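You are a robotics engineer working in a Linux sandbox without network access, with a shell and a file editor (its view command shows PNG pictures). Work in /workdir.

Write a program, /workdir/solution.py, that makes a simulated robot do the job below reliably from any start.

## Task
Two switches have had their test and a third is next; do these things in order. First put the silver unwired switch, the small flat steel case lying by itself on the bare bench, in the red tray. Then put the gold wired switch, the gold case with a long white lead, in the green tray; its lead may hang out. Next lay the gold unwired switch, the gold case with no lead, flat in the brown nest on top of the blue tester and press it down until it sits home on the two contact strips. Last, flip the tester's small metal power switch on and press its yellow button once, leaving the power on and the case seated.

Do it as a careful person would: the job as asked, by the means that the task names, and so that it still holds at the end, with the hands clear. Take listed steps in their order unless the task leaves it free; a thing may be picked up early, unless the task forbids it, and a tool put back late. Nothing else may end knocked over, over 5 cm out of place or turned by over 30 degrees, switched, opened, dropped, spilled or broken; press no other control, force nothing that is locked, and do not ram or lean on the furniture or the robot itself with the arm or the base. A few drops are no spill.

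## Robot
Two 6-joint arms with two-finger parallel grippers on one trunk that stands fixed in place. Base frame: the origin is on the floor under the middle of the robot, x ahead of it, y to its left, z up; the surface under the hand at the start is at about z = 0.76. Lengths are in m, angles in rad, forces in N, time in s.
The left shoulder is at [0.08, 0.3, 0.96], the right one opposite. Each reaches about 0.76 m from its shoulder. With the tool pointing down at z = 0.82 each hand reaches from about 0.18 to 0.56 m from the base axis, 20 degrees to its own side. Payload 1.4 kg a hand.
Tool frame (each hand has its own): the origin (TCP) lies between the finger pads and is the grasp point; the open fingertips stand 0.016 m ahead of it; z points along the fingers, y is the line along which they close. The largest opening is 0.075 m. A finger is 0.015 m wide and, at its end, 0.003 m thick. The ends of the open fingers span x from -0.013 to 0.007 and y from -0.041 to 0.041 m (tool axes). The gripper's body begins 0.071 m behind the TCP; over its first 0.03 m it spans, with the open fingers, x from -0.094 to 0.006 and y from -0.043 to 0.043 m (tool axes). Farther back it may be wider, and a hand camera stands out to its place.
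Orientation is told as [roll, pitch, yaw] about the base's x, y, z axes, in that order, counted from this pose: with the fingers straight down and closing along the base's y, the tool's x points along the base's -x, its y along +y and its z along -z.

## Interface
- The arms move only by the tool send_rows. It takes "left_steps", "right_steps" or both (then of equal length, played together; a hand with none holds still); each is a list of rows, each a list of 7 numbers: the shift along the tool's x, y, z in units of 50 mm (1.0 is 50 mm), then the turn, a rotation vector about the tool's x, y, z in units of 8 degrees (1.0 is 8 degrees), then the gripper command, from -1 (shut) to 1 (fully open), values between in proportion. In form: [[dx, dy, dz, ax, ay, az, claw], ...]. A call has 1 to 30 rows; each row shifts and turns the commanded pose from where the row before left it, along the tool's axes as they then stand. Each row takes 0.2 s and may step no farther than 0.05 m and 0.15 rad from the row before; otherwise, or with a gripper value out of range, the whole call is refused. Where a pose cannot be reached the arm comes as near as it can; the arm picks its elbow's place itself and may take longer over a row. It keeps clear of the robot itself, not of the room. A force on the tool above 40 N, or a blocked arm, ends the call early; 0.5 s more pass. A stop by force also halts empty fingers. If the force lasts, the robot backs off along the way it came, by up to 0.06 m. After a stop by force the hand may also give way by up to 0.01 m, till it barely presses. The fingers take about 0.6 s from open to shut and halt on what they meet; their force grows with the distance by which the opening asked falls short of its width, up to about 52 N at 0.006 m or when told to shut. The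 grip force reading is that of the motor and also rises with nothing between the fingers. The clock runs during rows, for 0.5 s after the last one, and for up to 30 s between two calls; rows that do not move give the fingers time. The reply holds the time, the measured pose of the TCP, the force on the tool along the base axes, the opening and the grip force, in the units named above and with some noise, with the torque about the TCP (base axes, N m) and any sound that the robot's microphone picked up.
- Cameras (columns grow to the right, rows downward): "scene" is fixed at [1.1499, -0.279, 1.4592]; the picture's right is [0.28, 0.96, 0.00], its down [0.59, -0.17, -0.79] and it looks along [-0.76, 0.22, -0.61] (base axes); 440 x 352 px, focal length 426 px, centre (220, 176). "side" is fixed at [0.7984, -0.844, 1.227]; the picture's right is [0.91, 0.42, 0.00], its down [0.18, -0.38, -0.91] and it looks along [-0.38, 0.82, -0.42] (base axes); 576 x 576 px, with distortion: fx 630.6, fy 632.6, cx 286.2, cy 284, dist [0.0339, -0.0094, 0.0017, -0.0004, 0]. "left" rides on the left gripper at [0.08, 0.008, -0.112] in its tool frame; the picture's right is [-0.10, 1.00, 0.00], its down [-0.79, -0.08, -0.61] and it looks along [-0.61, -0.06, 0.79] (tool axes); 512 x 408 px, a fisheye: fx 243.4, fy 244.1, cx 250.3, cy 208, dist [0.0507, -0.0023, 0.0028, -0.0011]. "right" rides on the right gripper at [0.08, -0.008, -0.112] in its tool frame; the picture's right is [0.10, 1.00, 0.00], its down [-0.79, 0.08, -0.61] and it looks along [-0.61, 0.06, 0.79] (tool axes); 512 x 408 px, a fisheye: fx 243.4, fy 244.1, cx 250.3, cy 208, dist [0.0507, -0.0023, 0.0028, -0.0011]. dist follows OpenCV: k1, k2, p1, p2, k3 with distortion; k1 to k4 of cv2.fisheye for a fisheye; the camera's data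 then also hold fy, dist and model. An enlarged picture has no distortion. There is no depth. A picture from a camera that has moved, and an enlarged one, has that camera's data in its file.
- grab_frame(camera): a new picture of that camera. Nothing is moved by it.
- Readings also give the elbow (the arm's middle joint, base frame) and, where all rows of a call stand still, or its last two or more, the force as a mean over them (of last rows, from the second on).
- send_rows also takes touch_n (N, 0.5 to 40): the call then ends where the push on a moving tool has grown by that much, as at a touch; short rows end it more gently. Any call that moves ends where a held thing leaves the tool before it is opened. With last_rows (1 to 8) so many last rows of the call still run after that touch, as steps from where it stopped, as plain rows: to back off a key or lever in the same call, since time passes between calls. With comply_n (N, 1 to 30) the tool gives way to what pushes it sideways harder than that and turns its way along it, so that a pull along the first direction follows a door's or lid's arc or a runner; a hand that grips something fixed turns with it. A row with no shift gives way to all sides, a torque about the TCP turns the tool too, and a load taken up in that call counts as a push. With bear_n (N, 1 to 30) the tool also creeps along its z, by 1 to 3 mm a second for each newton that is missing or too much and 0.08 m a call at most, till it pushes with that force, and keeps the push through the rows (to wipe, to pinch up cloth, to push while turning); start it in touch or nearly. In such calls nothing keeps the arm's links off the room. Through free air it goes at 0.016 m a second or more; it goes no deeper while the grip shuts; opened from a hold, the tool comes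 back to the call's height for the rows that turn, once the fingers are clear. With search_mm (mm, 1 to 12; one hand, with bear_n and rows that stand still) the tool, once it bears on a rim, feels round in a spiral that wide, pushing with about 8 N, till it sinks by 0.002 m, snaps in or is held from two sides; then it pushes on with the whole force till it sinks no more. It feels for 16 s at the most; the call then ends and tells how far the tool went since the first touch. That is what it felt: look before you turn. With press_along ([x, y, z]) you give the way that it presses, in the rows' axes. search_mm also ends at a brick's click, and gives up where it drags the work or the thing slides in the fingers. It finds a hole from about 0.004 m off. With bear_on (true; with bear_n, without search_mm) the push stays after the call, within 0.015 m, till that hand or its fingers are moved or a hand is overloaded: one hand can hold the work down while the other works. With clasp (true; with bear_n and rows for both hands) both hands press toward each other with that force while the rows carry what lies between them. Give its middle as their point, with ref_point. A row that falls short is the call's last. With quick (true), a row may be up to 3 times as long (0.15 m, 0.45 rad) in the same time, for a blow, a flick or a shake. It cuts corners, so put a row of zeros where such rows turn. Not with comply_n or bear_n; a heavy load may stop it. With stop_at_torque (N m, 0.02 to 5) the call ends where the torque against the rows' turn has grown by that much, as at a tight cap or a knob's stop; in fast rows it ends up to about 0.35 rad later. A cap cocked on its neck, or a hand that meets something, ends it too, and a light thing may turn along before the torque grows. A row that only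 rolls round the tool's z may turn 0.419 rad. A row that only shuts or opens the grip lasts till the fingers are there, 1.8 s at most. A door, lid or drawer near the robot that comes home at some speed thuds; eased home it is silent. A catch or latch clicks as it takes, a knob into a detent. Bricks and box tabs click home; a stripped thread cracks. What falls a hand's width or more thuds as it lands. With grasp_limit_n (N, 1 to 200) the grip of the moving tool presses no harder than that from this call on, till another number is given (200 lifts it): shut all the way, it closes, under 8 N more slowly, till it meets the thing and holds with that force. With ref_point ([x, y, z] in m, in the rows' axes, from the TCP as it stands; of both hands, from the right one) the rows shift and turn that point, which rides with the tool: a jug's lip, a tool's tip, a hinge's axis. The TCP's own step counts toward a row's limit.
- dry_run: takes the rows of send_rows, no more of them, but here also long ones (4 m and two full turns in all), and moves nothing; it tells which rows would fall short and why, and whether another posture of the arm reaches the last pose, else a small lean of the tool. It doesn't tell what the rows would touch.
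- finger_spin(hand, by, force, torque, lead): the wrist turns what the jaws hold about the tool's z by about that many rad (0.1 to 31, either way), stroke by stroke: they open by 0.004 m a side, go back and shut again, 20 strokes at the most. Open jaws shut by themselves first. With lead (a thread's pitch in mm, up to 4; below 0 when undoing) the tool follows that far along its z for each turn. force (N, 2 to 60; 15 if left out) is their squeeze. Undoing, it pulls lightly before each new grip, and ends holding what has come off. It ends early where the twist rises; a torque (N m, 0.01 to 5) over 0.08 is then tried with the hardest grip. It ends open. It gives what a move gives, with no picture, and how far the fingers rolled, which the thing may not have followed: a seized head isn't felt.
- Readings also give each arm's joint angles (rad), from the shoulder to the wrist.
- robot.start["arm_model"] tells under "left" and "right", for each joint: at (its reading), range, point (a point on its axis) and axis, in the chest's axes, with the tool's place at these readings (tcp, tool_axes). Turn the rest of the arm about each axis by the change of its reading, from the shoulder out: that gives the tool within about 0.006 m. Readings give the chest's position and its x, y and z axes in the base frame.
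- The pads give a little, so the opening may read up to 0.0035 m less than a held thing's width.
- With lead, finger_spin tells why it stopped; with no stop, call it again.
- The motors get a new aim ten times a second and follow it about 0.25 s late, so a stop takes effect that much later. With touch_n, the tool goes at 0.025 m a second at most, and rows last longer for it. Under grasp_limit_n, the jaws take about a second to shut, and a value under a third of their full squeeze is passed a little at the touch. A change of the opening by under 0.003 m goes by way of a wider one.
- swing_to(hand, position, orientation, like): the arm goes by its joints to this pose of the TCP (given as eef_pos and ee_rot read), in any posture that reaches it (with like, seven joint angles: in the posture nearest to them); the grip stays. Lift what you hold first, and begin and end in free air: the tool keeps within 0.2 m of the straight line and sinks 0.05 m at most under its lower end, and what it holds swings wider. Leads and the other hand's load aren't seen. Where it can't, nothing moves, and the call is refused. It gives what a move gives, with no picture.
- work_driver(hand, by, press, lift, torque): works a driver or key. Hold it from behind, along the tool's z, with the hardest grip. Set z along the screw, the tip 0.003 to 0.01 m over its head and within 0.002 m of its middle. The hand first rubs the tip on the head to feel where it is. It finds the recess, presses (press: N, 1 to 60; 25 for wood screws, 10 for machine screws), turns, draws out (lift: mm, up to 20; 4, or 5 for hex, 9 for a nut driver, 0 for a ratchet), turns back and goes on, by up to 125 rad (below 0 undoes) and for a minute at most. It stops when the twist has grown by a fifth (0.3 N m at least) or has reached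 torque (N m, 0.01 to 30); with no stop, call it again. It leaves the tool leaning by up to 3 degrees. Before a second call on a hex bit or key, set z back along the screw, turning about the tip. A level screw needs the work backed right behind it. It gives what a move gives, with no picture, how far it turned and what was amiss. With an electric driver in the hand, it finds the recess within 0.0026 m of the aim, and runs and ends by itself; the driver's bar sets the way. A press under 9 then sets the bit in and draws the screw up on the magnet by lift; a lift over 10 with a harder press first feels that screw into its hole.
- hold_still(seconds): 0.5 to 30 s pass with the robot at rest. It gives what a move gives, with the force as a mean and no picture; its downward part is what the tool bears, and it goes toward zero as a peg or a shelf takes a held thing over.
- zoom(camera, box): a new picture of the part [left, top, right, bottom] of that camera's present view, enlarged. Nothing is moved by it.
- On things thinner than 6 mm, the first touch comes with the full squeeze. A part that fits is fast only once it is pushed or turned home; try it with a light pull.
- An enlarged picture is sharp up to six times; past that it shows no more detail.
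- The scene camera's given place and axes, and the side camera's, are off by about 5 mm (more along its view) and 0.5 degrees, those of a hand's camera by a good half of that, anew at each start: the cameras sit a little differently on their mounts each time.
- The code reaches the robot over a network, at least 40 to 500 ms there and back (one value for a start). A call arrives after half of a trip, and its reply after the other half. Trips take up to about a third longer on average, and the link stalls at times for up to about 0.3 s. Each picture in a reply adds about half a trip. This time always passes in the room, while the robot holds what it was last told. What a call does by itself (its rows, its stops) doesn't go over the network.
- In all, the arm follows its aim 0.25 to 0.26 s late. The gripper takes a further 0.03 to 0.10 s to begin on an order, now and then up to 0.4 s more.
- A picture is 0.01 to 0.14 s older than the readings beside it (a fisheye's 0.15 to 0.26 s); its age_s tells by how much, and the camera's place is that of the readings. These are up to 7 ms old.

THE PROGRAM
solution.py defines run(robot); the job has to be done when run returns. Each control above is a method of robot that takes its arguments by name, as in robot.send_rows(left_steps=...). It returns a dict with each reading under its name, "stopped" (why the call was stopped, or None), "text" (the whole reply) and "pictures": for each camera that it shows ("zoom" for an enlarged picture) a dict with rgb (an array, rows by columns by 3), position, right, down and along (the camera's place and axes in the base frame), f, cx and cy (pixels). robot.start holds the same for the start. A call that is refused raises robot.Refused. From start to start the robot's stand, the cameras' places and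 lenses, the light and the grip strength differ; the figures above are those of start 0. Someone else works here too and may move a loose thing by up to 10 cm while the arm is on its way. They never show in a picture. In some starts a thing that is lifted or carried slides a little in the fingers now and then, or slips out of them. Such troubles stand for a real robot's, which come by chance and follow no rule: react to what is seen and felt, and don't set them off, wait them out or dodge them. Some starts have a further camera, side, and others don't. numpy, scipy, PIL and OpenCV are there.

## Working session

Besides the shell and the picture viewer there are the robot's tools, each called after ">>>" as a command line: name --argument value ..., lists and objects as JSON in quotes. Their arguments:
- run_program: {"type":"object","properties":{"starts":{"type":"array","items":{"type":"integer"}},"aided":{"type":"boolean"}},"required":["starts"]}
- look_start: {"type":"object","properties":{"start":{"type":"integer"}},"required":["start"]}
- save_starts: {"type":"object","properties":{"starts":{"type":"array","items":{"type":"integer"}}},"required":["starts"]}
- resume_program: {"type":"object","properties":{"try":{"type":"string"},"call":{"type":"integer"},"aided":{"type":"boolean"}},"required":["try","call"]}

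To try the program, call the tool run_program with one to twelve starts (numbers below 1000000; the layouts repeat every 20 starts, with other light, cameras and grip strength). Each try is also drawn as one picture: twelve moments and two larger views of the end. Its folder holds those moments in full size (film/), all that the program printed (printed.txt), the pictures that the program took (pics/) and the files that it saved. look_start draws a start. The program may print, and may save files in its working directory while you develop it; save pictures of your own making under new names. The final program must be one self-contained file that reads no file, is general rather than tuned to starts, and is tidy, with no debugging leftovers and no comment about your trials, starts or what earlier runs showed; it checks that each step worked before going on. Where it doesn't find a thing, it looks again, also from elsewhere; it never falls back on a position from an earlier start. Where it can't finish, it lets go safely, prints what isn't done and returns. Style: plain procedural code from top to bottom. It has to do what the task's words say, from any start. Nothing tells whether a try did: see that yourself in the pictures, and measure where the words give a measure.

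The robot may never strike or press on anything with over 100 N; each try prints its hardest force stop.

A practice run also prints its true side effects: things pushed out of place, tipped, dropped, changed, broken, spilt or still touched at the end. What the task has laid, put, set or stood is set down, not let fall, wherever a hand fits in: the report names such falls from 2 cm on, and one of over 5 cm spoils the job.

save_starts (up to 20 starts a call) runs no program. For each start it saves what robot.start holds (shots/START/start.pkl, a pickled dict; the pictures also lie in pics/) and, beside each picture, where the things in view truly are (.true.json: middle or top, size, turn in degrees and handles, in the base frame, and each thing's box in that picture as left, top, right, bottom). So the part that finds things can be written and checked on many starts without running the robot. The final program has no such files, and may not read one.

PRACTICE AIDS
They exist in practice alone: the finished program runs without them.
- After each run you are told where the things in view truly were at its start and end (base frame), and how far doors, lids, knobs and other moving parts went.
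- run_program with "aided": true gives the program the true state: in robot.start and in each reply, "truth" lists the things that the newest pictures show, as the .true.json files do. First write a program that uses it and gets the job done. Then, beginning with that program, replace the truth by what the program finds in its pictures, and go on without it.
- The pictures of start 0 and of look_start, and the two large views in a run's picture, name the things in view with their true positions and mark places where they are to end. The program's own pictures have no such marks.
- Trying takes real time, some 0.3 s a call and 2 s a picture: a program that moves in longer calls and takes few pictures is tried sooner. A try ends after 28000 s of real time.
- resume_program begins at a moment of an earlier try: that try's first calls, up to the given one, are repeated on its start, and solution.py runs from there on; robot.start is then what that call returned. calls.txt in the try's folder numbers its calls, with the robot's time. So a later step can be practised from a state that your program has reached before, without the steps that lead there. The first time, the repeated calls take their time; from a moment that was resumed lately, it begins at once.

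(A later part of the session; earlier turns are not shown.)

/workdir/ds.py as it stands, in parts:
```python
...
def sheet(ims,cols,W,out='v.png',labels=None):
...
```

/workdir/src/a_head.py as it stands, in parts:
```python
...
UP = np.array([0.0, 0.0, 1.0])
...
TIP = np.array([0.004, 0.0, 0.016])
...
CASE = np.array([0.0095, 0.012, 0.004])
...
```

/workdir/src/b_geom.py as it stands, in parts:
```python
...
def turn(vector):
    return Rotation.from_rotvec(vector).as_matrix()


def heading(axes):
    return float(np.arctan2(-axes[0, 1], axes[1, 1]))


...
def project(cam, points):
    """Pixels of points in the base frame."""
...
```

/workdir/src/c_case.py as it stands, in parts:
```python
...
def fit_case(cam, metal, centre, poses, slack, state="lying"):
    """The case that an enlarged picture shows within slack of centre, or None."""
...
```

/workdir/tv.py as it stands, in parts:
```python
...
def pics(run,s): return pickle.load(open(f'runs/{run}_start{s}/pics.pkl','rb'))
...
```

```bash
cd /workdir && cat src/f_move.py src/g_pick.py src/i_nest.py
```

```text
# ---------------------------------------------------------------- moving

def begin(robot):
    STATE.update(robot=robot, reading=robot.start, twist={}, bench={}, opening={}, loaded={},
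                 mount={})
    for hand in SHOULDERS:
        STATE["twist"][hand] = np.eye(3)
        STATE["bench"][hand] = BENCH_Z
        STATE["opening"][hand] = WIDEST
        STATE["loaded"][hand] = False
        place, axes = read_pose(hand)
        cam = robot.start["pictures"][hand]
        STATE["mount"][hand] = carried(cam, place, axes.T, np.zeros(3))


def tool_axes(yaw, tilt):
    return turn(UP * yaw) @ turn([0, tilt, 0]) @ DOWN


def read_pose(hand):
    reading = STATE["reading"]
    axes = Rotation.from_euler("xyz", reading[hand + "_ee_rot"]).as_matrix() @ DOWN
    return np.array(reading[hand + "_eef_pos"]), axes


def pose(hand):
    """The tool's place and axes, with the lean that the camera has shown."""
    place, axes = read_pose(hand)
    return place, axes @ STATE["twist"][hand]


def tips(hand):
    place, axes = pose(hand)
    return place + axes @ TIP


def width(hand):
    return STATE["reading"][hand + "_grip_width"]


def force(hand):
    reading = STATE["reading"]
    return np.array(reading.get(hand + "_mean force", reading[hand + "_wrist_force"]))


def reaches(hand, point, axes):
    return np.linalg.norm(point + axes @ (WRIST - TIP) - SHOULDERS[hand]) < WRIST_REACH


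def shift(hand, by, axes=None, opening=None, pace=0.025):
    """Shifts the hand's aim by a vector in the base frame, turns it to axes and lets it settle."""
    if opening is not None:
        STATE["opening"][hand] = opening
    claw = 2 * STATE["opening"][hand] / WIDEST - 1
    now = read_pose(hand)[1]
    spin = np.zeros(3)
    if axes is not None:
        spin = Rotation.from_matrix(now.T @ axes @ STATE["twist"][hand].T).as_rotvec()
    count = int(min(28, np.ceil(max(np.linalg.norm(by) / pace, np.linalg.norm(spin) / 0.1, 1))))
    rows = []
    for _ in range(count):
        rows.append(np.r_[now.T @ by / count / 0.05, np.degrees(spin) / count / 8, claw].tolist())
        now = now @ turn(spin / count)
    rows += [[0.0] * 6 + [claw]] * 2
    STATE["reading"] = STATE["robot"].send_rows(**{hand + "_steps": rows}, grasp_limit_n=GRIP_FORCE)
    if STATE["loaded"][hand] and width(hand) < 0.012:
        STATE["loaded"][hand] = False
        raise Amiss("the case slipped out of the fingers")
    if STATE["reading"]["stopped"]:
        raise Amiss(f"the {hand} hand was stopped: {STATE['reading']['stopped']}")


def grip(hand, opening):
    """Sets the fingers and waits for them; a held case is let go by any opening."""
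    if opening > 0:
        STATE["loaded"][hand] = False
    for _ in range(3):
        before = width(hand)
        shift(hand, np.zeros(3), opening=opening)
        if abs(width(hand) - opening) < 0.002 or abs(width(hand) - before) < 0.001:
            break


def go(hand, point, axes, opening=None, within=0.008):
    """Brings the fingertips to a point. The soft joints stop short, so the aim is made good."""
    for _ in range(3):
        shift(hand, point - axes @ TIP - pose(hand)[0], axes, opening)
        if np.linalg.norm(tips(hand) - point) < within:
            break


def rise(hand, z):
    """Lifts the fingertips straight up to at least that height."""
    for _ in range(3):
        if tips(hand)[2] < z:
            shift(hand, UP * (z + 0.008 - tips(hand)[2]), pace=0.015)


def creep(hand, point, way, step=STEP):
    """One short step along way, steered onto the line through point; gives how far it got."""
    before = tips(hand)
    off = point - before
    shift(hand, way * step + np.clip(off - way * (off @ way), -0.4 * step, 0.4 * step))
    return (tips(hand) - before) @ way


def lower_onto(hand, point, below=0.012):
    """Lowers the fingertips over point till something bears them, then eases the push."""
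    lag, free = 0.0, None
    for _ in range(40):
        gone = creep(hand, point, -UP)
        lag += STEP - gone
        if gone > 0.7 * STEP:
            lag, free = 0.0, force(hand)[2]
        if force(hand)[2] > 12 or (free is not None and lag > 0.005 and force(hand)[2] > free + 1.5):
            shift(hand, UP * min(lag, 0.012))
            return
        if tips(hand)[2] < point[2] - below:
            break
    raise Amiss("nothing was felt under the fingers")


def press(hand, newtons):
    """Presses straight down from a touch with about that force, and lifts off."""
    spot, free, pushed = tips(hand), force(hand)[2], np.zeros(3)
    for _ in range(16):
        # The arm gives way forward as well as upward, so the aim has to go back as it goes down.
        by = STEP * np.array([-0.45, 0, -1]) + np.clip(spot - tips(hand), -0.002, 0.002) * [1, 1, 0]
        shift(hand, by)
        pushed += by
        if force(hand)[2] > min(free, 4) + newtons:
            break
    felt = force(hand)[2] - min(free, 4)
    shift(hand, -1.2 * pushed + 0.02 * UP, pace=0.015)
    return felt


# ---------------------------------------------------------------- looking

def carried(cam, origin, rotation, to):
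    """A camera turned about origin and moved with it to another place."""
    moved = {key: rotation @ np.array(cam[key]) for key in ("right", "down", "along")}
    return {**cam, **moved, "position": to + rotation @ (np.array(cam["position"]) - origin)}


def corrected(hand, cam):
    place, axes = read_pose(hand)
    return carried(cam, place, axes @ STATE["twist"][hand] @ axes.T, place)


def look(hand):
    return corrected(hand, STATE["robot"].grab_frame(camera=hand)["pictures"][hand])


def look_closely(hand, point, radius):
    """An enlarged picture of what lies within radius of point."""
    place, axes = pose(hand)
    cam = carried(STATE["mount"][hand], np.zeros(3), axes, place)
    half = int(np.clip(cam["f"] * radius / np.linalg.norm(point - cam["position"]), 43, 120))
    limits = np.array(cam["rgb"].shape[1::-1]) - half
    u, v = (int(n) for n in np.clip(project(cam, point), half, limits))
    reply = STATE["robot"].zoom(camera=hand, box=[u - half, v - half, u + half, v + half])
    return corrected(hand, reply["pictures"]["zoom"])


def take_as_level(hand, thing):
    """Learns the hand's lean from a thing that lies level; gives the thing as it then stands."""
    place, axes = read_pose(hand)
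    fix = turn(unit(np.cross(thing["axes"][:, 2], UP)) * lean(thing["axes"]))
    twist = axes.T @ fix @ axes @ STATE["twist"][hand]
    if Rotation.from_matrix(twist).magnitude() > 0.22:
        return thing
    STATE["twist"][hand] = twist
    return {**thing, "centre": place + fix @ (thing["centre"] - place), "axes": fix @ thing["axes"]}


# ---------------------------------------------------------------- finding and picking

def lookouts(hand, near=None):
    """Moves the hand to one lookout over its side of the bench after another,
    beginning over near, and yields the picture from each."""
    side = np.sign(SHOULDERS[hand][1])
    spots = [(x, side * y) for x, y in ((0.47, 0.25), (0.38, 0.25), (0.56, 0.22), (0.47, 0.1),
                                        (0.37, 0.08), (0.47, 0.4), (0.34, 0.38), (0.3, 0.22))]
    if near is not None:
        spots = [near[:2] - (0.01, 0)] + sorted(spots, key=lambda s: np.linalg.norm(s - near[:2]))
    for x, y in spots:
        point = np.array([x, y, BENCH_Z + 0.17])
        choices = [tool_axes(0, tilt) for tilt in (-0.4, -0.5, -0.6, -0.7, -0.8)]
        axes = next((a for a in choices if reaches(hand, point, a)), None)
        if axes is not None:
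            rise(hand, BENCH_Z + 0.11)
            go(hand, point, axes, within=0.03)
            yield look(hand)


def flat_poses(yaws=np.radians(np.arange(-90, 90, 10))):
    return [turn(UP * yaw) for yaw in yaws]


def find_case(hand, metal, wired, near=None):
    """The case of that kind that lies most by itself, or else near where it last was."""
    for cam in lookouts(hand, near):
        spots = spot_cases(cam, metal, STATE["bench"][hand] + 2 * CASE[2])
        if near is not None:
            spots = [s for s in spots if np.linalg.norm((s[0] - near)[:2]) < 0.2]
        for place, crowding in sorted(spots, key=lambda s: s[1])[:3]:
            if crowding > (0.35 if near is None else 2.0):
                break
            place = cam["position"] + (place - cam["position"]) * 1.02
            case = fit_case(look_closely(hand, place, 0.035), metal, place, flat_poses(), 0.012)
            if case and (metal != "gold" or has_lead(cam, case["centre"]) == wired):
                return case
    raise Amiss("the case was not found")


def see_case(hand, metal, case):
    """The case once more, where it was just seen."""
    poses = flat_poses(heading(case["axes"]) + np.array([-0.15, 0, 0.15]))
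    cam = look_closely(hand, case["centre"], 0.03)
    case = fit_case(cam, metal, case["centre"], poses, 0.016)
    if case is None:
        raise Amiss("the case is no longer where it was")
    return case


def grasp_axes(hand, case, tilts):
    """Tool axes that reach the case with the fingers at its ends, or else at its sides."""
    along = wrap(heading(case["axes"]), np.pi)
    for yaw in (along, wrap(along + np.pi / 2, np.pi)):
        for tilt in tilts:
            axes = tool_axes(yaw, tilt)
            if abs(yaw) < 1.05 and reaches(hand, case["centre"], axes):
                return axes
    raise Amiss("the case lies out of reach")


def pick(hand, metal, case, tilts):
    """Takes a case with the fingertips on its ground; gives it as it lay."""
    for height in (0.065, 0.04):
        go(hand, case["centre"] + height * UP, grasp_axes(hand, case, tilts), 0.05, 0.012)
        case = take_as_level(hand, see_case(hand, metal, case))
    axes = grasp_axes(hand, case, tilts)
    foot = case["centre"] - CASE[2] * UP
    go(hand, foot + 0.036 * UP, axes)
    shift(hand, np.r_[(foot - tips(hand))[:2], -0.018])
    lower_onto(hand, foot)
    case = see_case(hand, metal, case)
    off = turn(UP * heading(axes)).T @ (case["centre"] - CASE[2] * UP - tips(hand))
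    if np.any(np.abs(off) > (0.005, 0.009, 0.007)):
        raise Amiss("the fingers came down beside the case")
    grip(hand, 0)
    if not 0.014 < width(hand) < 0.028:
        raise Amiss("the fingers did not close on the case")
    STATE["loaded"][hand] = True
    return case


# ---------------------------------------------------------------- the tester

def find_tester():
    for cam in lookouts("left"):
        tester = spot_tester(cam)
        if tester and tester["support"] > 0.6:
            return take_as_level("left", tester)
    raise Amiss("the tester was not found")


def see_tester(tester, close=None):
    """The tester once more, from the left hand over it."""
    cams = [look("left")] + ([close] if close else [])
    seen = fit_tester(cams, tester["centre"], tester["axes"])
    if seen is None or seen["support"] < 0.55:
        seen = spot_tester(cams[0])
    if seen is None:
        raise Amiss("the tester is not in view")
    return seen


def on_tester(tester, point):
    return tester["centre"] + tester["axes"] @ point


def see_held(tester):
    """The gold case in the left hand and the tester under it."""
    square = turn(UP * heading(pose("left")[1]))
    middle = tips("left") + CASE[2] * UP
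    close = look_closely("left", middle - 0.006 * UP, 0.033)
    poses = [square @ turn([0, tilt, 0]) for tilt in (-0.3, -0.15, 0, 0.15, 0.3)]
    case = fit_case(close, "gold", middle, poses, 0.01, "held")
    if case is None:
        raise Amiss("the case is not seen between the fingers")
    return case, see_tester(tester, close)


def lay_in_nest(tester):
    """Carries the held case over the nest, steers it down into the pocket and lets go."""
    axes = tool_axes(heading(tester["axes"]), TESTER_TILT)
    rise("left", tester["centre"][2] + 0.025)
    go("left", tester["centre"] + 0.035 * UP, axes)
    tester = take_as_level("left", see_tester(tester))
    axes = tool_axes(heading(tester["axes"]), TESTER_TILT)
    for _ in range(5):
        case, tester = see_held(tester)
        goal = tips("left") + on_tester(tester, CASE[2] * UP) - case["centre"]
        go("left", goal + 0.036 * UP, axes)
        shift("left", np.r_[(goal - tips("left"))[:2], -0.012])
        for height in (0.018, 0.009):
            for _ in range(12):
                if tips("left")[2] - goal[2] > height:
                    creep("left", goal, -UP)
            case, tester = see_held(tester)
            goal = tips("left") + on_tester(tester, CASE[2] * UP) - case["centre"]
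        if np.abs(goal - tips("left"))[:2].max() < 0.0025:
            lower_onto("left", goal)
            case, tester = see_held(tester)
            off = tester["axes"].T @ (case["centre"] - tester["centre"]) - CASE[2] * UP
            if np.all(np.abs(off) < (0.0022, 0.0022, 0.005)):
                grip("left", width("left") + 0.007)
                rise("left", goal[2] + 0.03)
                return tester
        rise("left", goal[2] + 0.025)
    raise Amiss("the case could not be brought over the pocket")


def see_seated(tester):
    """The gold case on the nest, or None, whether it lies flat in the pocket, and the tester."""
    close = look_closely("left", tester["centre"], 0.035)
    tester = see_tester(tester, close)
    poses = [tester["axes"] @ axes for axes in flat_poses((-0.3, -0.15, 0, 0.15, 0.3))]
    case = fit_case(close, "gold", on_tester(tester, CASE[2] * UP), poses, 0.012, "sunk")
    if case is None:
        return None, False, tester
    off = tester["axes"].T @ (case["centre"] - tester["centre"]) - CASE[2] * UP
    flat = lean(tester["axes"].T @ case["axes"]) < 0.1
    return case, flat and bool(np.all(np.abs(off) < (0.0045, 0.004, 0.002))), tester


def press_on(tester, point, newtons):
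    """Presses down on a point of the tester with the shut left fingertips."""
    axes = tool_axes(heading(tester["axes"]), TESTER_TILT)
    go("left", on_tester(tester, point) + 0.035 * UP, axes, 0)
    tester = see_tester(tester)
    spot = on_tester(tester, point)
    shift("left", np.r_[(spot - tips("left"))[:2], -0.015])
    lower_onto("left", spot)
    felt = press("left", newtons)
    rise("left", spot[2] + 0.03)
    return felt
```

```bash
cd /workdir && cat dev.py exp.py tv.py t7.py; ls runs
```

```text
# ---- dev hooks
import pickle, time, traceback
np.set_printoptions(precision=4,suppress=True,linewidth=200)
DEV=dict(f=open('dev.txt','w'),pics=[],n=0,truth=None)
def say(*a): print(*a,file=DEV['f'],flush=True)
def rvd(A): return np.degrees(Rotation.from_matrix(A).as_rotvec()).round(1)
def brief(v):
    if isinstance(v,dict) and 'centre' in v: return f"<{(v['centre']*1000).round(1)} {rvd(v['axes'])} "+' '.join(f'{k}={v[k]:.2f}' for k in('support','match','whole') if k in v)+'>'
    if isinstance(v,dict): return 'cam'
    if isinstance(v,np.ndarray) and v.shape==(3,): return str((v*1000).round(1))
    if isinstance(v,np.ndarray) and v.shape==(3,3): return 'R'+str(rvd(v@DOWN))
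    if isinstance(v,(list,tuple)): return '['+' '.join(brief(x) for x in v[:4])+']'
    if isinstance(v,float): return '%.4f'%v
    return str(v)
def truths(r):
    t=r.get('truth')
    if not t: return ''
    t=t if isinstance(t,list) else t['things']; DEV['truth']=t; o=[]
    for x in t:
        if x['name'] in('unwired switch','wired switch') and x['centre'][1]<.46: o.append(f"{x['name'][:3]}{[round(v*1000) for v in x['centre']]} y{x['yaw']:.0f} t{x['tilt']}")
        if x['name'] in('tester power switch','test button'): o.append(f"{x['name'][-6:]}={x['now']}")
    return ' '.join(o)
class Spy:
    def __init__(s,robot): s.robot=robot; s.start=robot.start; s.Refused=robot.Refused
    def __getattr__(s,name):
        def call(**k):
            r=getattr(s.robot,name)(**k); DEV['n']+=1
            if name=='send_rows':
                h='left' if 'left_steps' in k else 'right'
                extra=[l for l in r['text'].split('\n') if not l.startswith(('left_','right_','chest','t:')) and 'allow a turn' not in l]
                say(f"  {DEV['n']} {h[0]} t={r['t']} p={(np.array(r[h+'_eef_pos'])*1000).round(1)} r={np.degrees(r[h+'_ee_rot']).round(1)} F={np.round(r.get(h+'_mean force',r[h+'_wrist_force']),1)} w={r[h+'_grip_width']*1000:.1f}",r['stopped'] or '',*extra)
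            elif 'pictures' in r:
                say(f"  {DEV['n']} {name} #{len(DEV['pics'])}",truths(r))
                for c in r['pictures'].values(): DEV['pics'].append({'cam':corrected(k['camera'],c) if k['camera'] in SHOULDERS else c,'pose':pose(k['camera']) if k['camera'] in SHOULDERS else None,'truth':DEV['truth'],'n':DEV['n']})
            return r
        return call
def spy(name,enter=False):
    f=globals()[name]
    def g(*a,**k):
        if enter: say('>',name,*map(brief,a))
        try: r=f(*a,**k)
        except Amiss as e:
            if enter: say('!',name,e)
            raise
        if r is not None or not enter: say('=',name,brief(r))
        return r
    globals()[name]=g
for n in 'fit_case spot_tester spot_tray has_lead take_as_level'.split(): spy(n)
for n in 'find_case pick lower_onto press find_tray put_in_tray find_tester see_tester lay_in_nest see_held see_seated press_home switch_on toggle_lean push_button recover'.split():
    if n in globals(): spy(n,True)
_run=run
def run(robot):
    try: _run(Spy(robot))
    except Exception: say(traceback.format_exc()); print(traceback.format_exc()[-600:])
    finally:
        for p in DEV['pics']:
            p['cam']={k:v for k,v in p['cam'].items() if k not in('tones','gold','silver')}
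        pickle.dump(DEV['pics'],open('pics.pkl','wb'))
def run(robot):
    begin(robot)
    tester = find_tester()
    case = find_case("left","gold",False)
    pick("left","gold",case,[TESTER_TILT])
    tester = lay_in_nest(tester)
    case, ok, tester = see_seated(tester)
    press_on(tester, tester["axes"].T@(case["centre"]-tester["centre"])+CASE[2]*UP, 20)
    case, ok, tester = see_seated(tester)
    robot.zoom(camera="scene",box=[0,0,440,352])
    axes = tool_axes(heading(tester["axes"]), -0.72)
    go("left", on_tester(tester, TOGGLE+[-0.045,0,0.045]), axes, 0)
    tester = see_tester(tester, look_closely("left", on_tester(tester,TOGGLE+[0.02,0.03,0]), 0.08))
    goal = on_tester(tester, TOGGLE+[0,0,0.010])
    way = tester["axes"][:,0]
    go("left", goal-0.04*way+0.008*UP, axes)
    while (goal-tips("left"))@way > 0.018: creep("left", goal, way)
    tester = see_tester(tester, look_closely("left", on_tester(tester,TOGGLE+[0,0,0.01]), 0.03))
    goal = on_tester(tester, TOGGLE+[0,0,0.010])
    for i in range(10):
        creep("left", goal, way, 0.002); say('   tip',brief(tester["axes"].T@(tips("left")-on_tester(tester,TOGGLE))))
        look_closely("left", on_tester(tester,TOGGLE+[0,0,0.01]), 0.03)
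        if [x for x in DEV['truth'] if x['name']=='tester power switch'][0]['now']>17: break
    shift("left", -0.015*way+0.01*UP)
    go("left", on_tester(tester, TOGGLE+[-0.045,0,0.045]), axes, 0)
    tester = see_tester(tester, look_closely("left", on_tester(tester,TOGGLE+[0.02,0.03,0]), 0.08))
    go("left", on_tester(tester, BUTTON+[0,0,0.04]), axes, 0)
    look_closely("left", on_tester(tester,np.array([0.04,-0.05,0])), 0.08)
    press_on(tester, BUTTON, 10)
    for i in range(3):
        look_closely("left", on_tester(tester,np.array([0.04,-0.05,0])), 0.08)
        robot.hold_still(seconds=2)
from ds import *
import glob,time
for f in sorted(glob.glob('src/[a-e]_*.py')): exec(open(f).read())
def draw(c,f,col=(255,0,255)):
    m=c['rgb'].copy()
    if f is not None:
        _,px,_,o=case_in_picture(c,f['centre'],f['axes'])
        for u in px[o].reshape(-1,2): cv2.circle(m,(int(round(u[0])),int(round(u[1]))),1,col,-1)
    return m
FLAT=[turn([0,0,a]) for a in np.radians(np.arange(-90,90,10))]
def pics(run,s): return pickle.load(open(f'runs/{run}_start{s}/pics.pkl','rb'))
def rvd(A): return np.degrees(Rotation.from_matrix(A).as_rotvec()).round(1)
def true(p,name,y0=-9,y1=.46):
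    c=[t for t in p['truth'] if t['name']==name and y0<t.get('centre',t.get('top'))[1]<y1]
    return c[0] if c else None
def drawT(m,c,T):
    for u in project(c,tester_edges()[0]@T['axes'].T+T['centre']):
        if abs(u).max()<2000: cv2.circle(m,(int(round(u[0])),int(round(u[1]))),1,(0,0,255),-1)
    return m
from tv import *
ims=[]
for s in (1,2):
  P=pics('006',s); T=None
  for i in range(5,len(P)-1):
    z,r=P[i]['cam'],P[i+1]['cam']
    if z.get('model')=='fisheye' or r.get('model')!='fisheye': continue
    T=spot_tester(r) or T
    if T is None: continue
    p,R=P[i]['pose']; tc=true(P[i+1],'unwired switch',.1); N=np.array(true(P[i+1],'tester nest')['top']); d=np.array(tc['centre'])-N
    if d[2]<-.02: continue
    A=fit_tester([r],T['centre'],T['axes']); B=fit_tester([r,z],T['centre'],T['axes'])
    sq=turn(UP*heading(R)); f=fit_case(z,'gold',p+R@TIP+CASE[2]*UP,[sq@turn([0,t,0]) for t in(-.15,0,.15)],.01,'held')
    o=lambda T:((T['axes'].T@(T['centre']-p)+d)*1000).round(1)
    print(s,i,(d*1000).round(),'raw',o(A),rvd(A['axes']),'both',o(B),rvd(B['axes']),'held',f and (1000*B['axes'].T@(f['centre']-p)).round(1),f and rvd(B['axes'].T@f['axes']),tc['tilt'])
    if i in(9,11,15) and s==1 or (s==2 and len(ims)<6): ims.append(drawT(draw(z,f),z,B))
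sheet(ims,3,600)
002_start0
003_start1
004_start1
005_start0
005_start1
005_start11
005_start13
005_start14
005_start16
005_start2
005_start3
005_start5
005_start7
005_start8
005_start9
006_start1
006_start2
007_start1
007_start4
```

```bash
cd /workdir && cat ds.py; python3 t7.py 2>&1 | tail -30; ls runs/006_start1 runs/006_start1/pics | head -50
```

```text
import pickle,glob,numpy as np,cv2
np.set_printoptions(precision=4,suppress=True,linewidth=200)
STARTS=[0,1,2,3,5,7,8,9,11,13,14,16]
def load(s,run='005'):
    L=pickle.load(open(f'runs/{run}_start{s}/log.pkl','rb')); D={}
    for tag,r in L:
        if tag=='start': D['start']=r
        elif tag.endswith(' raw') or tag.endswith(' zoom'):
            D[tag]=list(r['pictures'].values())[0]
            if 'at' in r: D[tag[:-4]+' at']=r['at']
    T=D['start']['truth']; T=T if isinstance(T,list) else T['things']
    D['N']=np.array([t for t in T if t['name']=='tester nest'][0]['top'])
    return D
def sheet(ims,cols,W,out='v.png',labels=None):
    o=[]
    for i,m in enumerate(ims):
        m=np.ascontiguousarray(m); m=m if m.ndim==3 else np.dstack([m]*3)
        s=W/m.shape[1]; m=cv2.resize(m,(W,int(m.shape[0]*s)),interpolation=cv2.INTER_AREA if s<1 else cv2.INTER_CUBIC)
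        if labels: cv2.putText(m,str(labels[i]),(3,14),0,0.5,(255,255,0),1)
        o.append(m)
    H=max(m.shape[0] for m in o); o=[np.pad(m,((0,H-m.shape[0]),(0,0),(0,0))) for m in o]
    while len(o)%cols:o.append(np.zeros_like(o[0]))
    cv2.imwrite(out,np.vstack([np.hstack(o[i:i+cols]) for i in range(0,len(o),cols)])[...,::-1])
1 11 [-4. -1. 11.] raw [  5.2  -1.7 -16.5] [ 0.1 -0.1 -6.5] both [  5.1  -1.5 -16.1] [ 0.2 -0.1 -6.5] held [  4.8  -0.9 -13.7] [-0.2 -6.6 -0.1] 2
1 13 [-6. -1. 37.] raw [  5.5  -1.4 -16.3] [-0.1  0.  -6.7] both [  5.1  -1.3 -15.8] [ 0.1 -0.1 -6.7] held [  9.5  -1.  -16.5] [-0.2  2.5  0. ] 2
1 15 [-3.  0. 21.] raw [  5.8  -0.8 -15.8] [ 0.1  0.1 -6.6] both [  5.6  -0.7 -15.2] [ 0.2 -0.  -6.6] held [ 10.   -1.1 -16.1] [-0.2  0.6 -0.1] 1
1 17 [-4.  0. 12.] raw [  5.9  -0.7 -15.5] [ 0.2  0.  -6.5] both [  5.7  -0.5 -15.1] [ 0.2 -0.  -6.5] held [  4.9  -0.8 -14.2] [-0.2  0.8 -0.2] 0
1 19 [-9. -1. 31.] raw [  5.2  -1.5 -16. ] [-0.1 -0.  -6.6] both [  4.8  -1.4 -15.6] [ 0.  -0.2 -6.6] held [  9.4  -1.  -16.5] [-0.2  2.8  0. ] 3
1 21 [-5.  0. 21.] raw [  5.2  -1.3 -16.3] [ 0.2  0.1 -6.6] both [  5.   -1.2 -15.7] [ 0.3 -0.  -6.6] held [ 10.2  -1.2 -16.1] [-0.2  0.5 -0.1] 1
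1 23 [-6.  0. 11.] raw [  6.1  -1.2 -16.4] [ 0.3  0.  -6.5] both [  6.   -1.1 -16.1] [ 0.3 -0.  -6.5] held [  9.1  -0.9 -15.5] [-0.2  1.9 -0.1] 0
1 25 [-10.   0.  33.] raw [  5.5  -1.1 -16.1] [ 0.   0.  -6.6] both [  5.1  -1.  -15.7] [ 0.1 -0.1 -6.5] held [  9.7  -1.1 -16.2] [-0.1  2.2 -0.2] 2
1 27 [-5.  0. 23.] raw [  4.7  -1.3 -16.5] [-0.   0.2 -6.6] both [  4.4  -1.1 -16.1] [ 0.1  0.  -6.6] held [  9.5  -1.  -16.3] [-0.1  1.6 -0.3] 2
1 29 [-6.  0. 13.] raw [  4.3  -1.3 -16.3] [-0.   0.1 -6.6] both [  4.2  -1.1 -16. ] [ 0.1  0.  -6.6] held [  4.4  -0.8 -14.9] [-0.2  0.6 -0.4] 2
1 31 [-10.   0.  28.] raw [  3.9  -0.9 -16.4] [-0.2 -0.1 -6.7] both [  3.6  -0.8 -16. ] [-0.2 -0.1 -6.7] held [  9.2  -0.9 -17. ] [-0.1  3.8 -0.2] 4
1 33 [-6.  0. 22.] raw [  5.2  -1.3 -15.6] [ 0.  -0.  -6.6] both [  5.   -1.1 -15.2] [ 0.1 -0.  -6.6] held [  9.6  -1.1 -16. ] [-0.   1.7 -0.4] 2
1 35 [-5.  0. 11.] raw [  5.7  -1.3 -15.9] [ 0.2  0.1 -6.6] both [  5.6  -1.1 -15.6] [ 0.3  0.  -6.6] held [  5.   -1.  -14.3] [-0.1  3.5 -0.4] 1
2 5 [-2.  0. 49.] raw [144.7   3.4 105.3] [-0.  -0.4 -0.7] both [144.7   3.4 105.3] [-0.  -0.4 -0.7] held [ 7.  -0.1 -8.6] [-0.2  2.   0. ] 0
2 7 [-2.  0. 49.] raw [  4.    1.3 -10.1] [-0.  -0.  -0.8] both [ 3.7  1.4 -9.4] [ 0.2 -0.1 -0.7] held [  8.2   1.8 -10.5] [ 0.3 -0.4 -0.5] 0
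2 9 [-5.  0. 22.] raw [  3.8   2.  -10.3] [ 0.   0.1 -0.6] both [ 3.7  2.3 -9.8] [ 0.2 -0.1 -0.7] held [  8.2   2.  -10.8] [ 0.1 -0.5 -0. ] 0
2 11 [-5.  0. 10.] raw [  3.3   2.1 -10.4] [ 0.1 -0.  -0.6] both [  3.2   2.3 -10. ] [ 0.2 -0.  -0.7] held [ 3.7  1.9 -9. ] [ 0.1  1.  -0.1] 0
2 13 [-9. -1. 38.] raw [  3.5   1.2 -11. ] [ 0.  -0.1 -0.7] both [  3.2   1.4 -10.6] [ 0.1 -0.2 -0.7] held [  7.6   1.8 -10.8] [ 0.1  1.3 -0.1] 1
2 15 [-4. -1. 23.] raw [  3.9   1.5 -10.3] [ 0.1  0.1 -0.6] both [ 3.8  1.6 -9.8] [ 0.2 -0.1 -0.7] held [  8.    2.1 -10.4] [ 0.2 -2.1 -0.1] 2
2 17 [-5. -1. 11.] raw [  3.5   1.3 -10.5] [ 0.1 -0.  -0.5] both [  3.3   1.5 -10.1] [ 0.2 -0.1 -0.6] held [ 3.4  1.9 -9. ] [-0.1 -3.2  0. ] 2
2 19 [-9. -1. 38.] raw [  2.9   1.3 -10.5] [-0.  -0.  -0.6] both [  2.6   1.5 -10. ] [ 0.1 -0.2 -0.6] held [  7.7   1.7 -10.5] [ 0.1 -0.4 -0.2] 0
2 21 [-5. -1. 23.] raw [  3.4   1.1 -10.8] [ 0.   0.  -0.6] both [  3.3   1.2 -10.2] [ 0.2 -0.1 -0.6] held [  8.3   1.8 -10.2] [ 0.1 -2.1 -0.1] 2
2 23 [-5.  0. 11.] raw [  3.7   1.9 -10.8] [ 0.1 -0.  -0.5] both [  3.7   2.1 -10.4] [ 0.2 -0.1 -0.6] held [ 7.6  1.9 -9.9] [ 0.1 -0.4 -0.1] 2
2 25 [1. 0. 4.] raw [  4.    1.6 -10.8] [ 0.1 -0.  -0.4] both [  3.7   1.8 -10.3] [ 0.2  0.1 -0.5] held [  9.4   1.7 -10.2] [ 0.1 -4.  -0.1] 3
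2 27 [-10.  -1.  36.] raw [  3.    1.2 -10.4] [ 0.  -0.1 -0.5] both [  2.7   1.4 -10. ] [ 0.1 -0.2 -0.5] held [  7.7   1.8 -10.5] [ 0.  -0.3 -0.1] 0
2 29 [-5.  0. 23.] raw [  3.5   1.7 -10.7] [ 0.   0.  -0.5] both [  3.4   1.8 -10.2] [ 0.2 -0.1 -0.6] held [  8.4   1.7 -10.3] [ 0.2 -2.1 -0.4] 2
2 31 [-5.  0. 12.] raw [  3.7   1.4 -10.2] [ 0.1 -0.1 -0.4] both [ 3.5  1.6 -9.8] [ 0.2 -0.1 -0.5] held [-4.2  2.8 -5.4] [-0.2 -8.6 -0.2] 2
2 33 [-9.  0. 40.] raw [  4.    1.9 -10.4] [-0.  -0.1 -0.5] both [  3.8   2.  -10. ] [ 0.1 -0.2 -0.6] held [  8.1   1.9 -10.4] [ 0.1 -0.4 -0.3] 0
2 35 [-4.  0. 22.] raw [  4.    1.5 -10.2] [-0.   0.  -0.6] both [ 3.8  1.7 -9.7] [ 0.1 -0.1 -0.6] held [  8.4   1.8 -10.7] [-0.  -2.2 -0.3] 1
2 37 [-5.  0. 10.] raw [  4.    1.5 -10.9] [ 0.1 -0.  -0.5] both [  3.8   1.7 -10.5] [ 0.1 -0.  -0.6] held [  7.7   2.  -10.2] [-0.5 -0.7 -0. ] 1
runs/006_start1:
calls.txt
dev.txt
film
film.png
pics
pics.pkl
printed.txt
solution.py

runs/006_start1/pics:
000_left.json
000_left.png
000_right.json
000_right.png
000_scene.json
000_scene.png
000_side.json
000_side.png
002_left.json
002_left.png
004_left.json
004_left.png
005_zoom.json
005_zoom.png
009_zoom.json
009_zoom.png
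012_zoom.json
012_zoom.png
023_zoom.json
023_zoom.png
032_left.json
032_left.png
033_zoom.json
033_zoom.png
034_left.json
034_left.png
042_zoom.json
042_zoom.png
043_left.json
043_left.png
048_zoom.json
048_zoom.png
049_left.json
049_left.png
053_zoom.json
053_zoom.png
054_left.json
054_left.png
067_zoom.json
```

View /workdir/v.png

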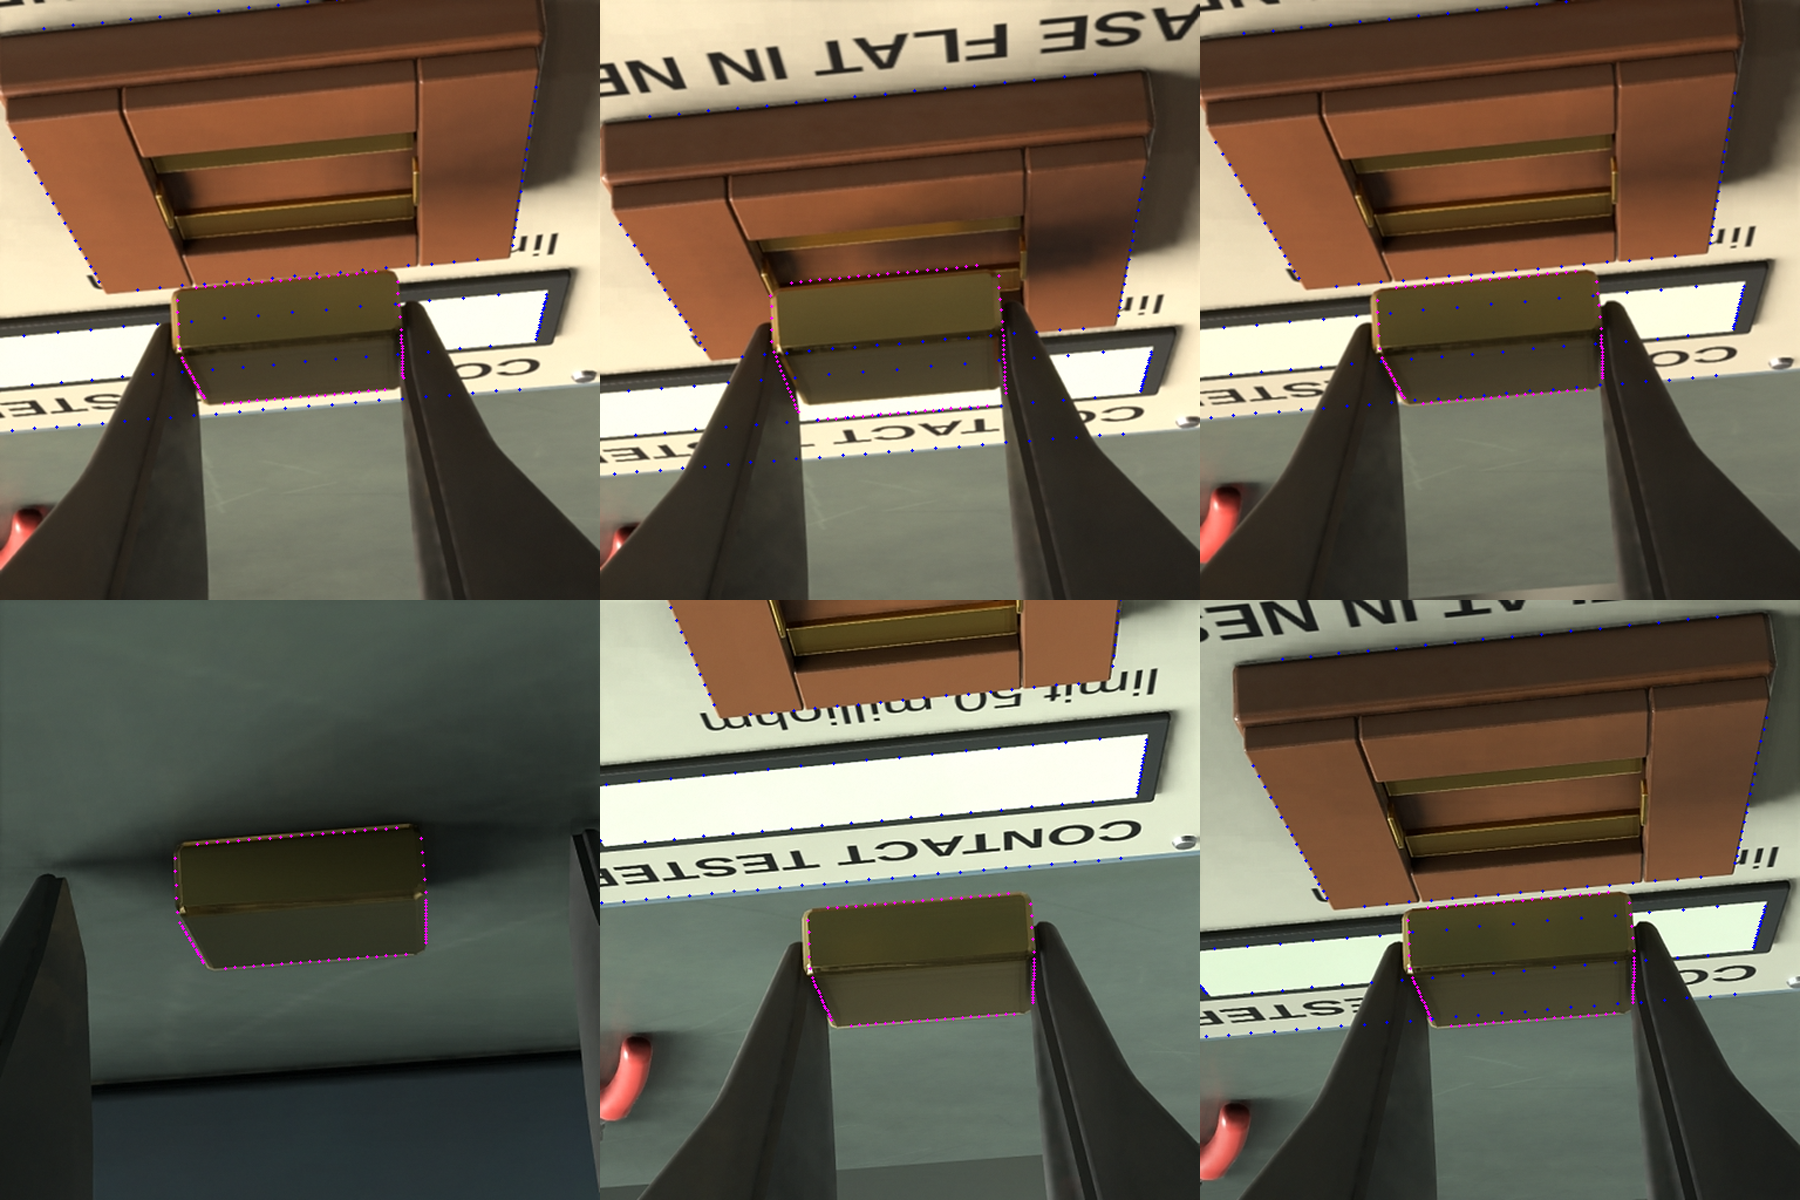

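```bash
cd /workdir && cat > t9.py <<'E'
from tv import *
ims=[]
for s,ii in ((1,(13,15,17)),(2,(5,7,9))):
  P=pics('006',s)
  for i in ii:
    z=P[i]['cam']; p,R=P[i]['pose']
    sq=turn(UP*heading(R)); f=fit_case(z,'gold',p+R@TIP+CASE[2]*UP,[sq@turn([0,t,0]) for t in(-.15,0,.15)],.01,'held')
    print(z['rgb'].shape,z['f'])
    for sy in(-1,1):
        u,v=project(z,f['centre']+f['axes']@[-.0095,sy*.012,0]).astype(int)
        m=z['rgb'][v-40:v+40,u-25:u+25].astype(float); m=(255*(m/255)**.7).astype(np.uint8)
        ims.append(cv2.resize(m,None,fx=5,fy=5,interpolation=cv2.INTER_NEAREST))
sheet(ims,6,250)
E
python3 t9.py
```

```text
(512, 512, 3) 1115.4
(512, 512, 3) 1115.4
(512, 512, 3) 1115.4
(512, 512, 3) 1228.9
(512, 512, 3) 1120.4
(512, 512, 3) 1120.4
```

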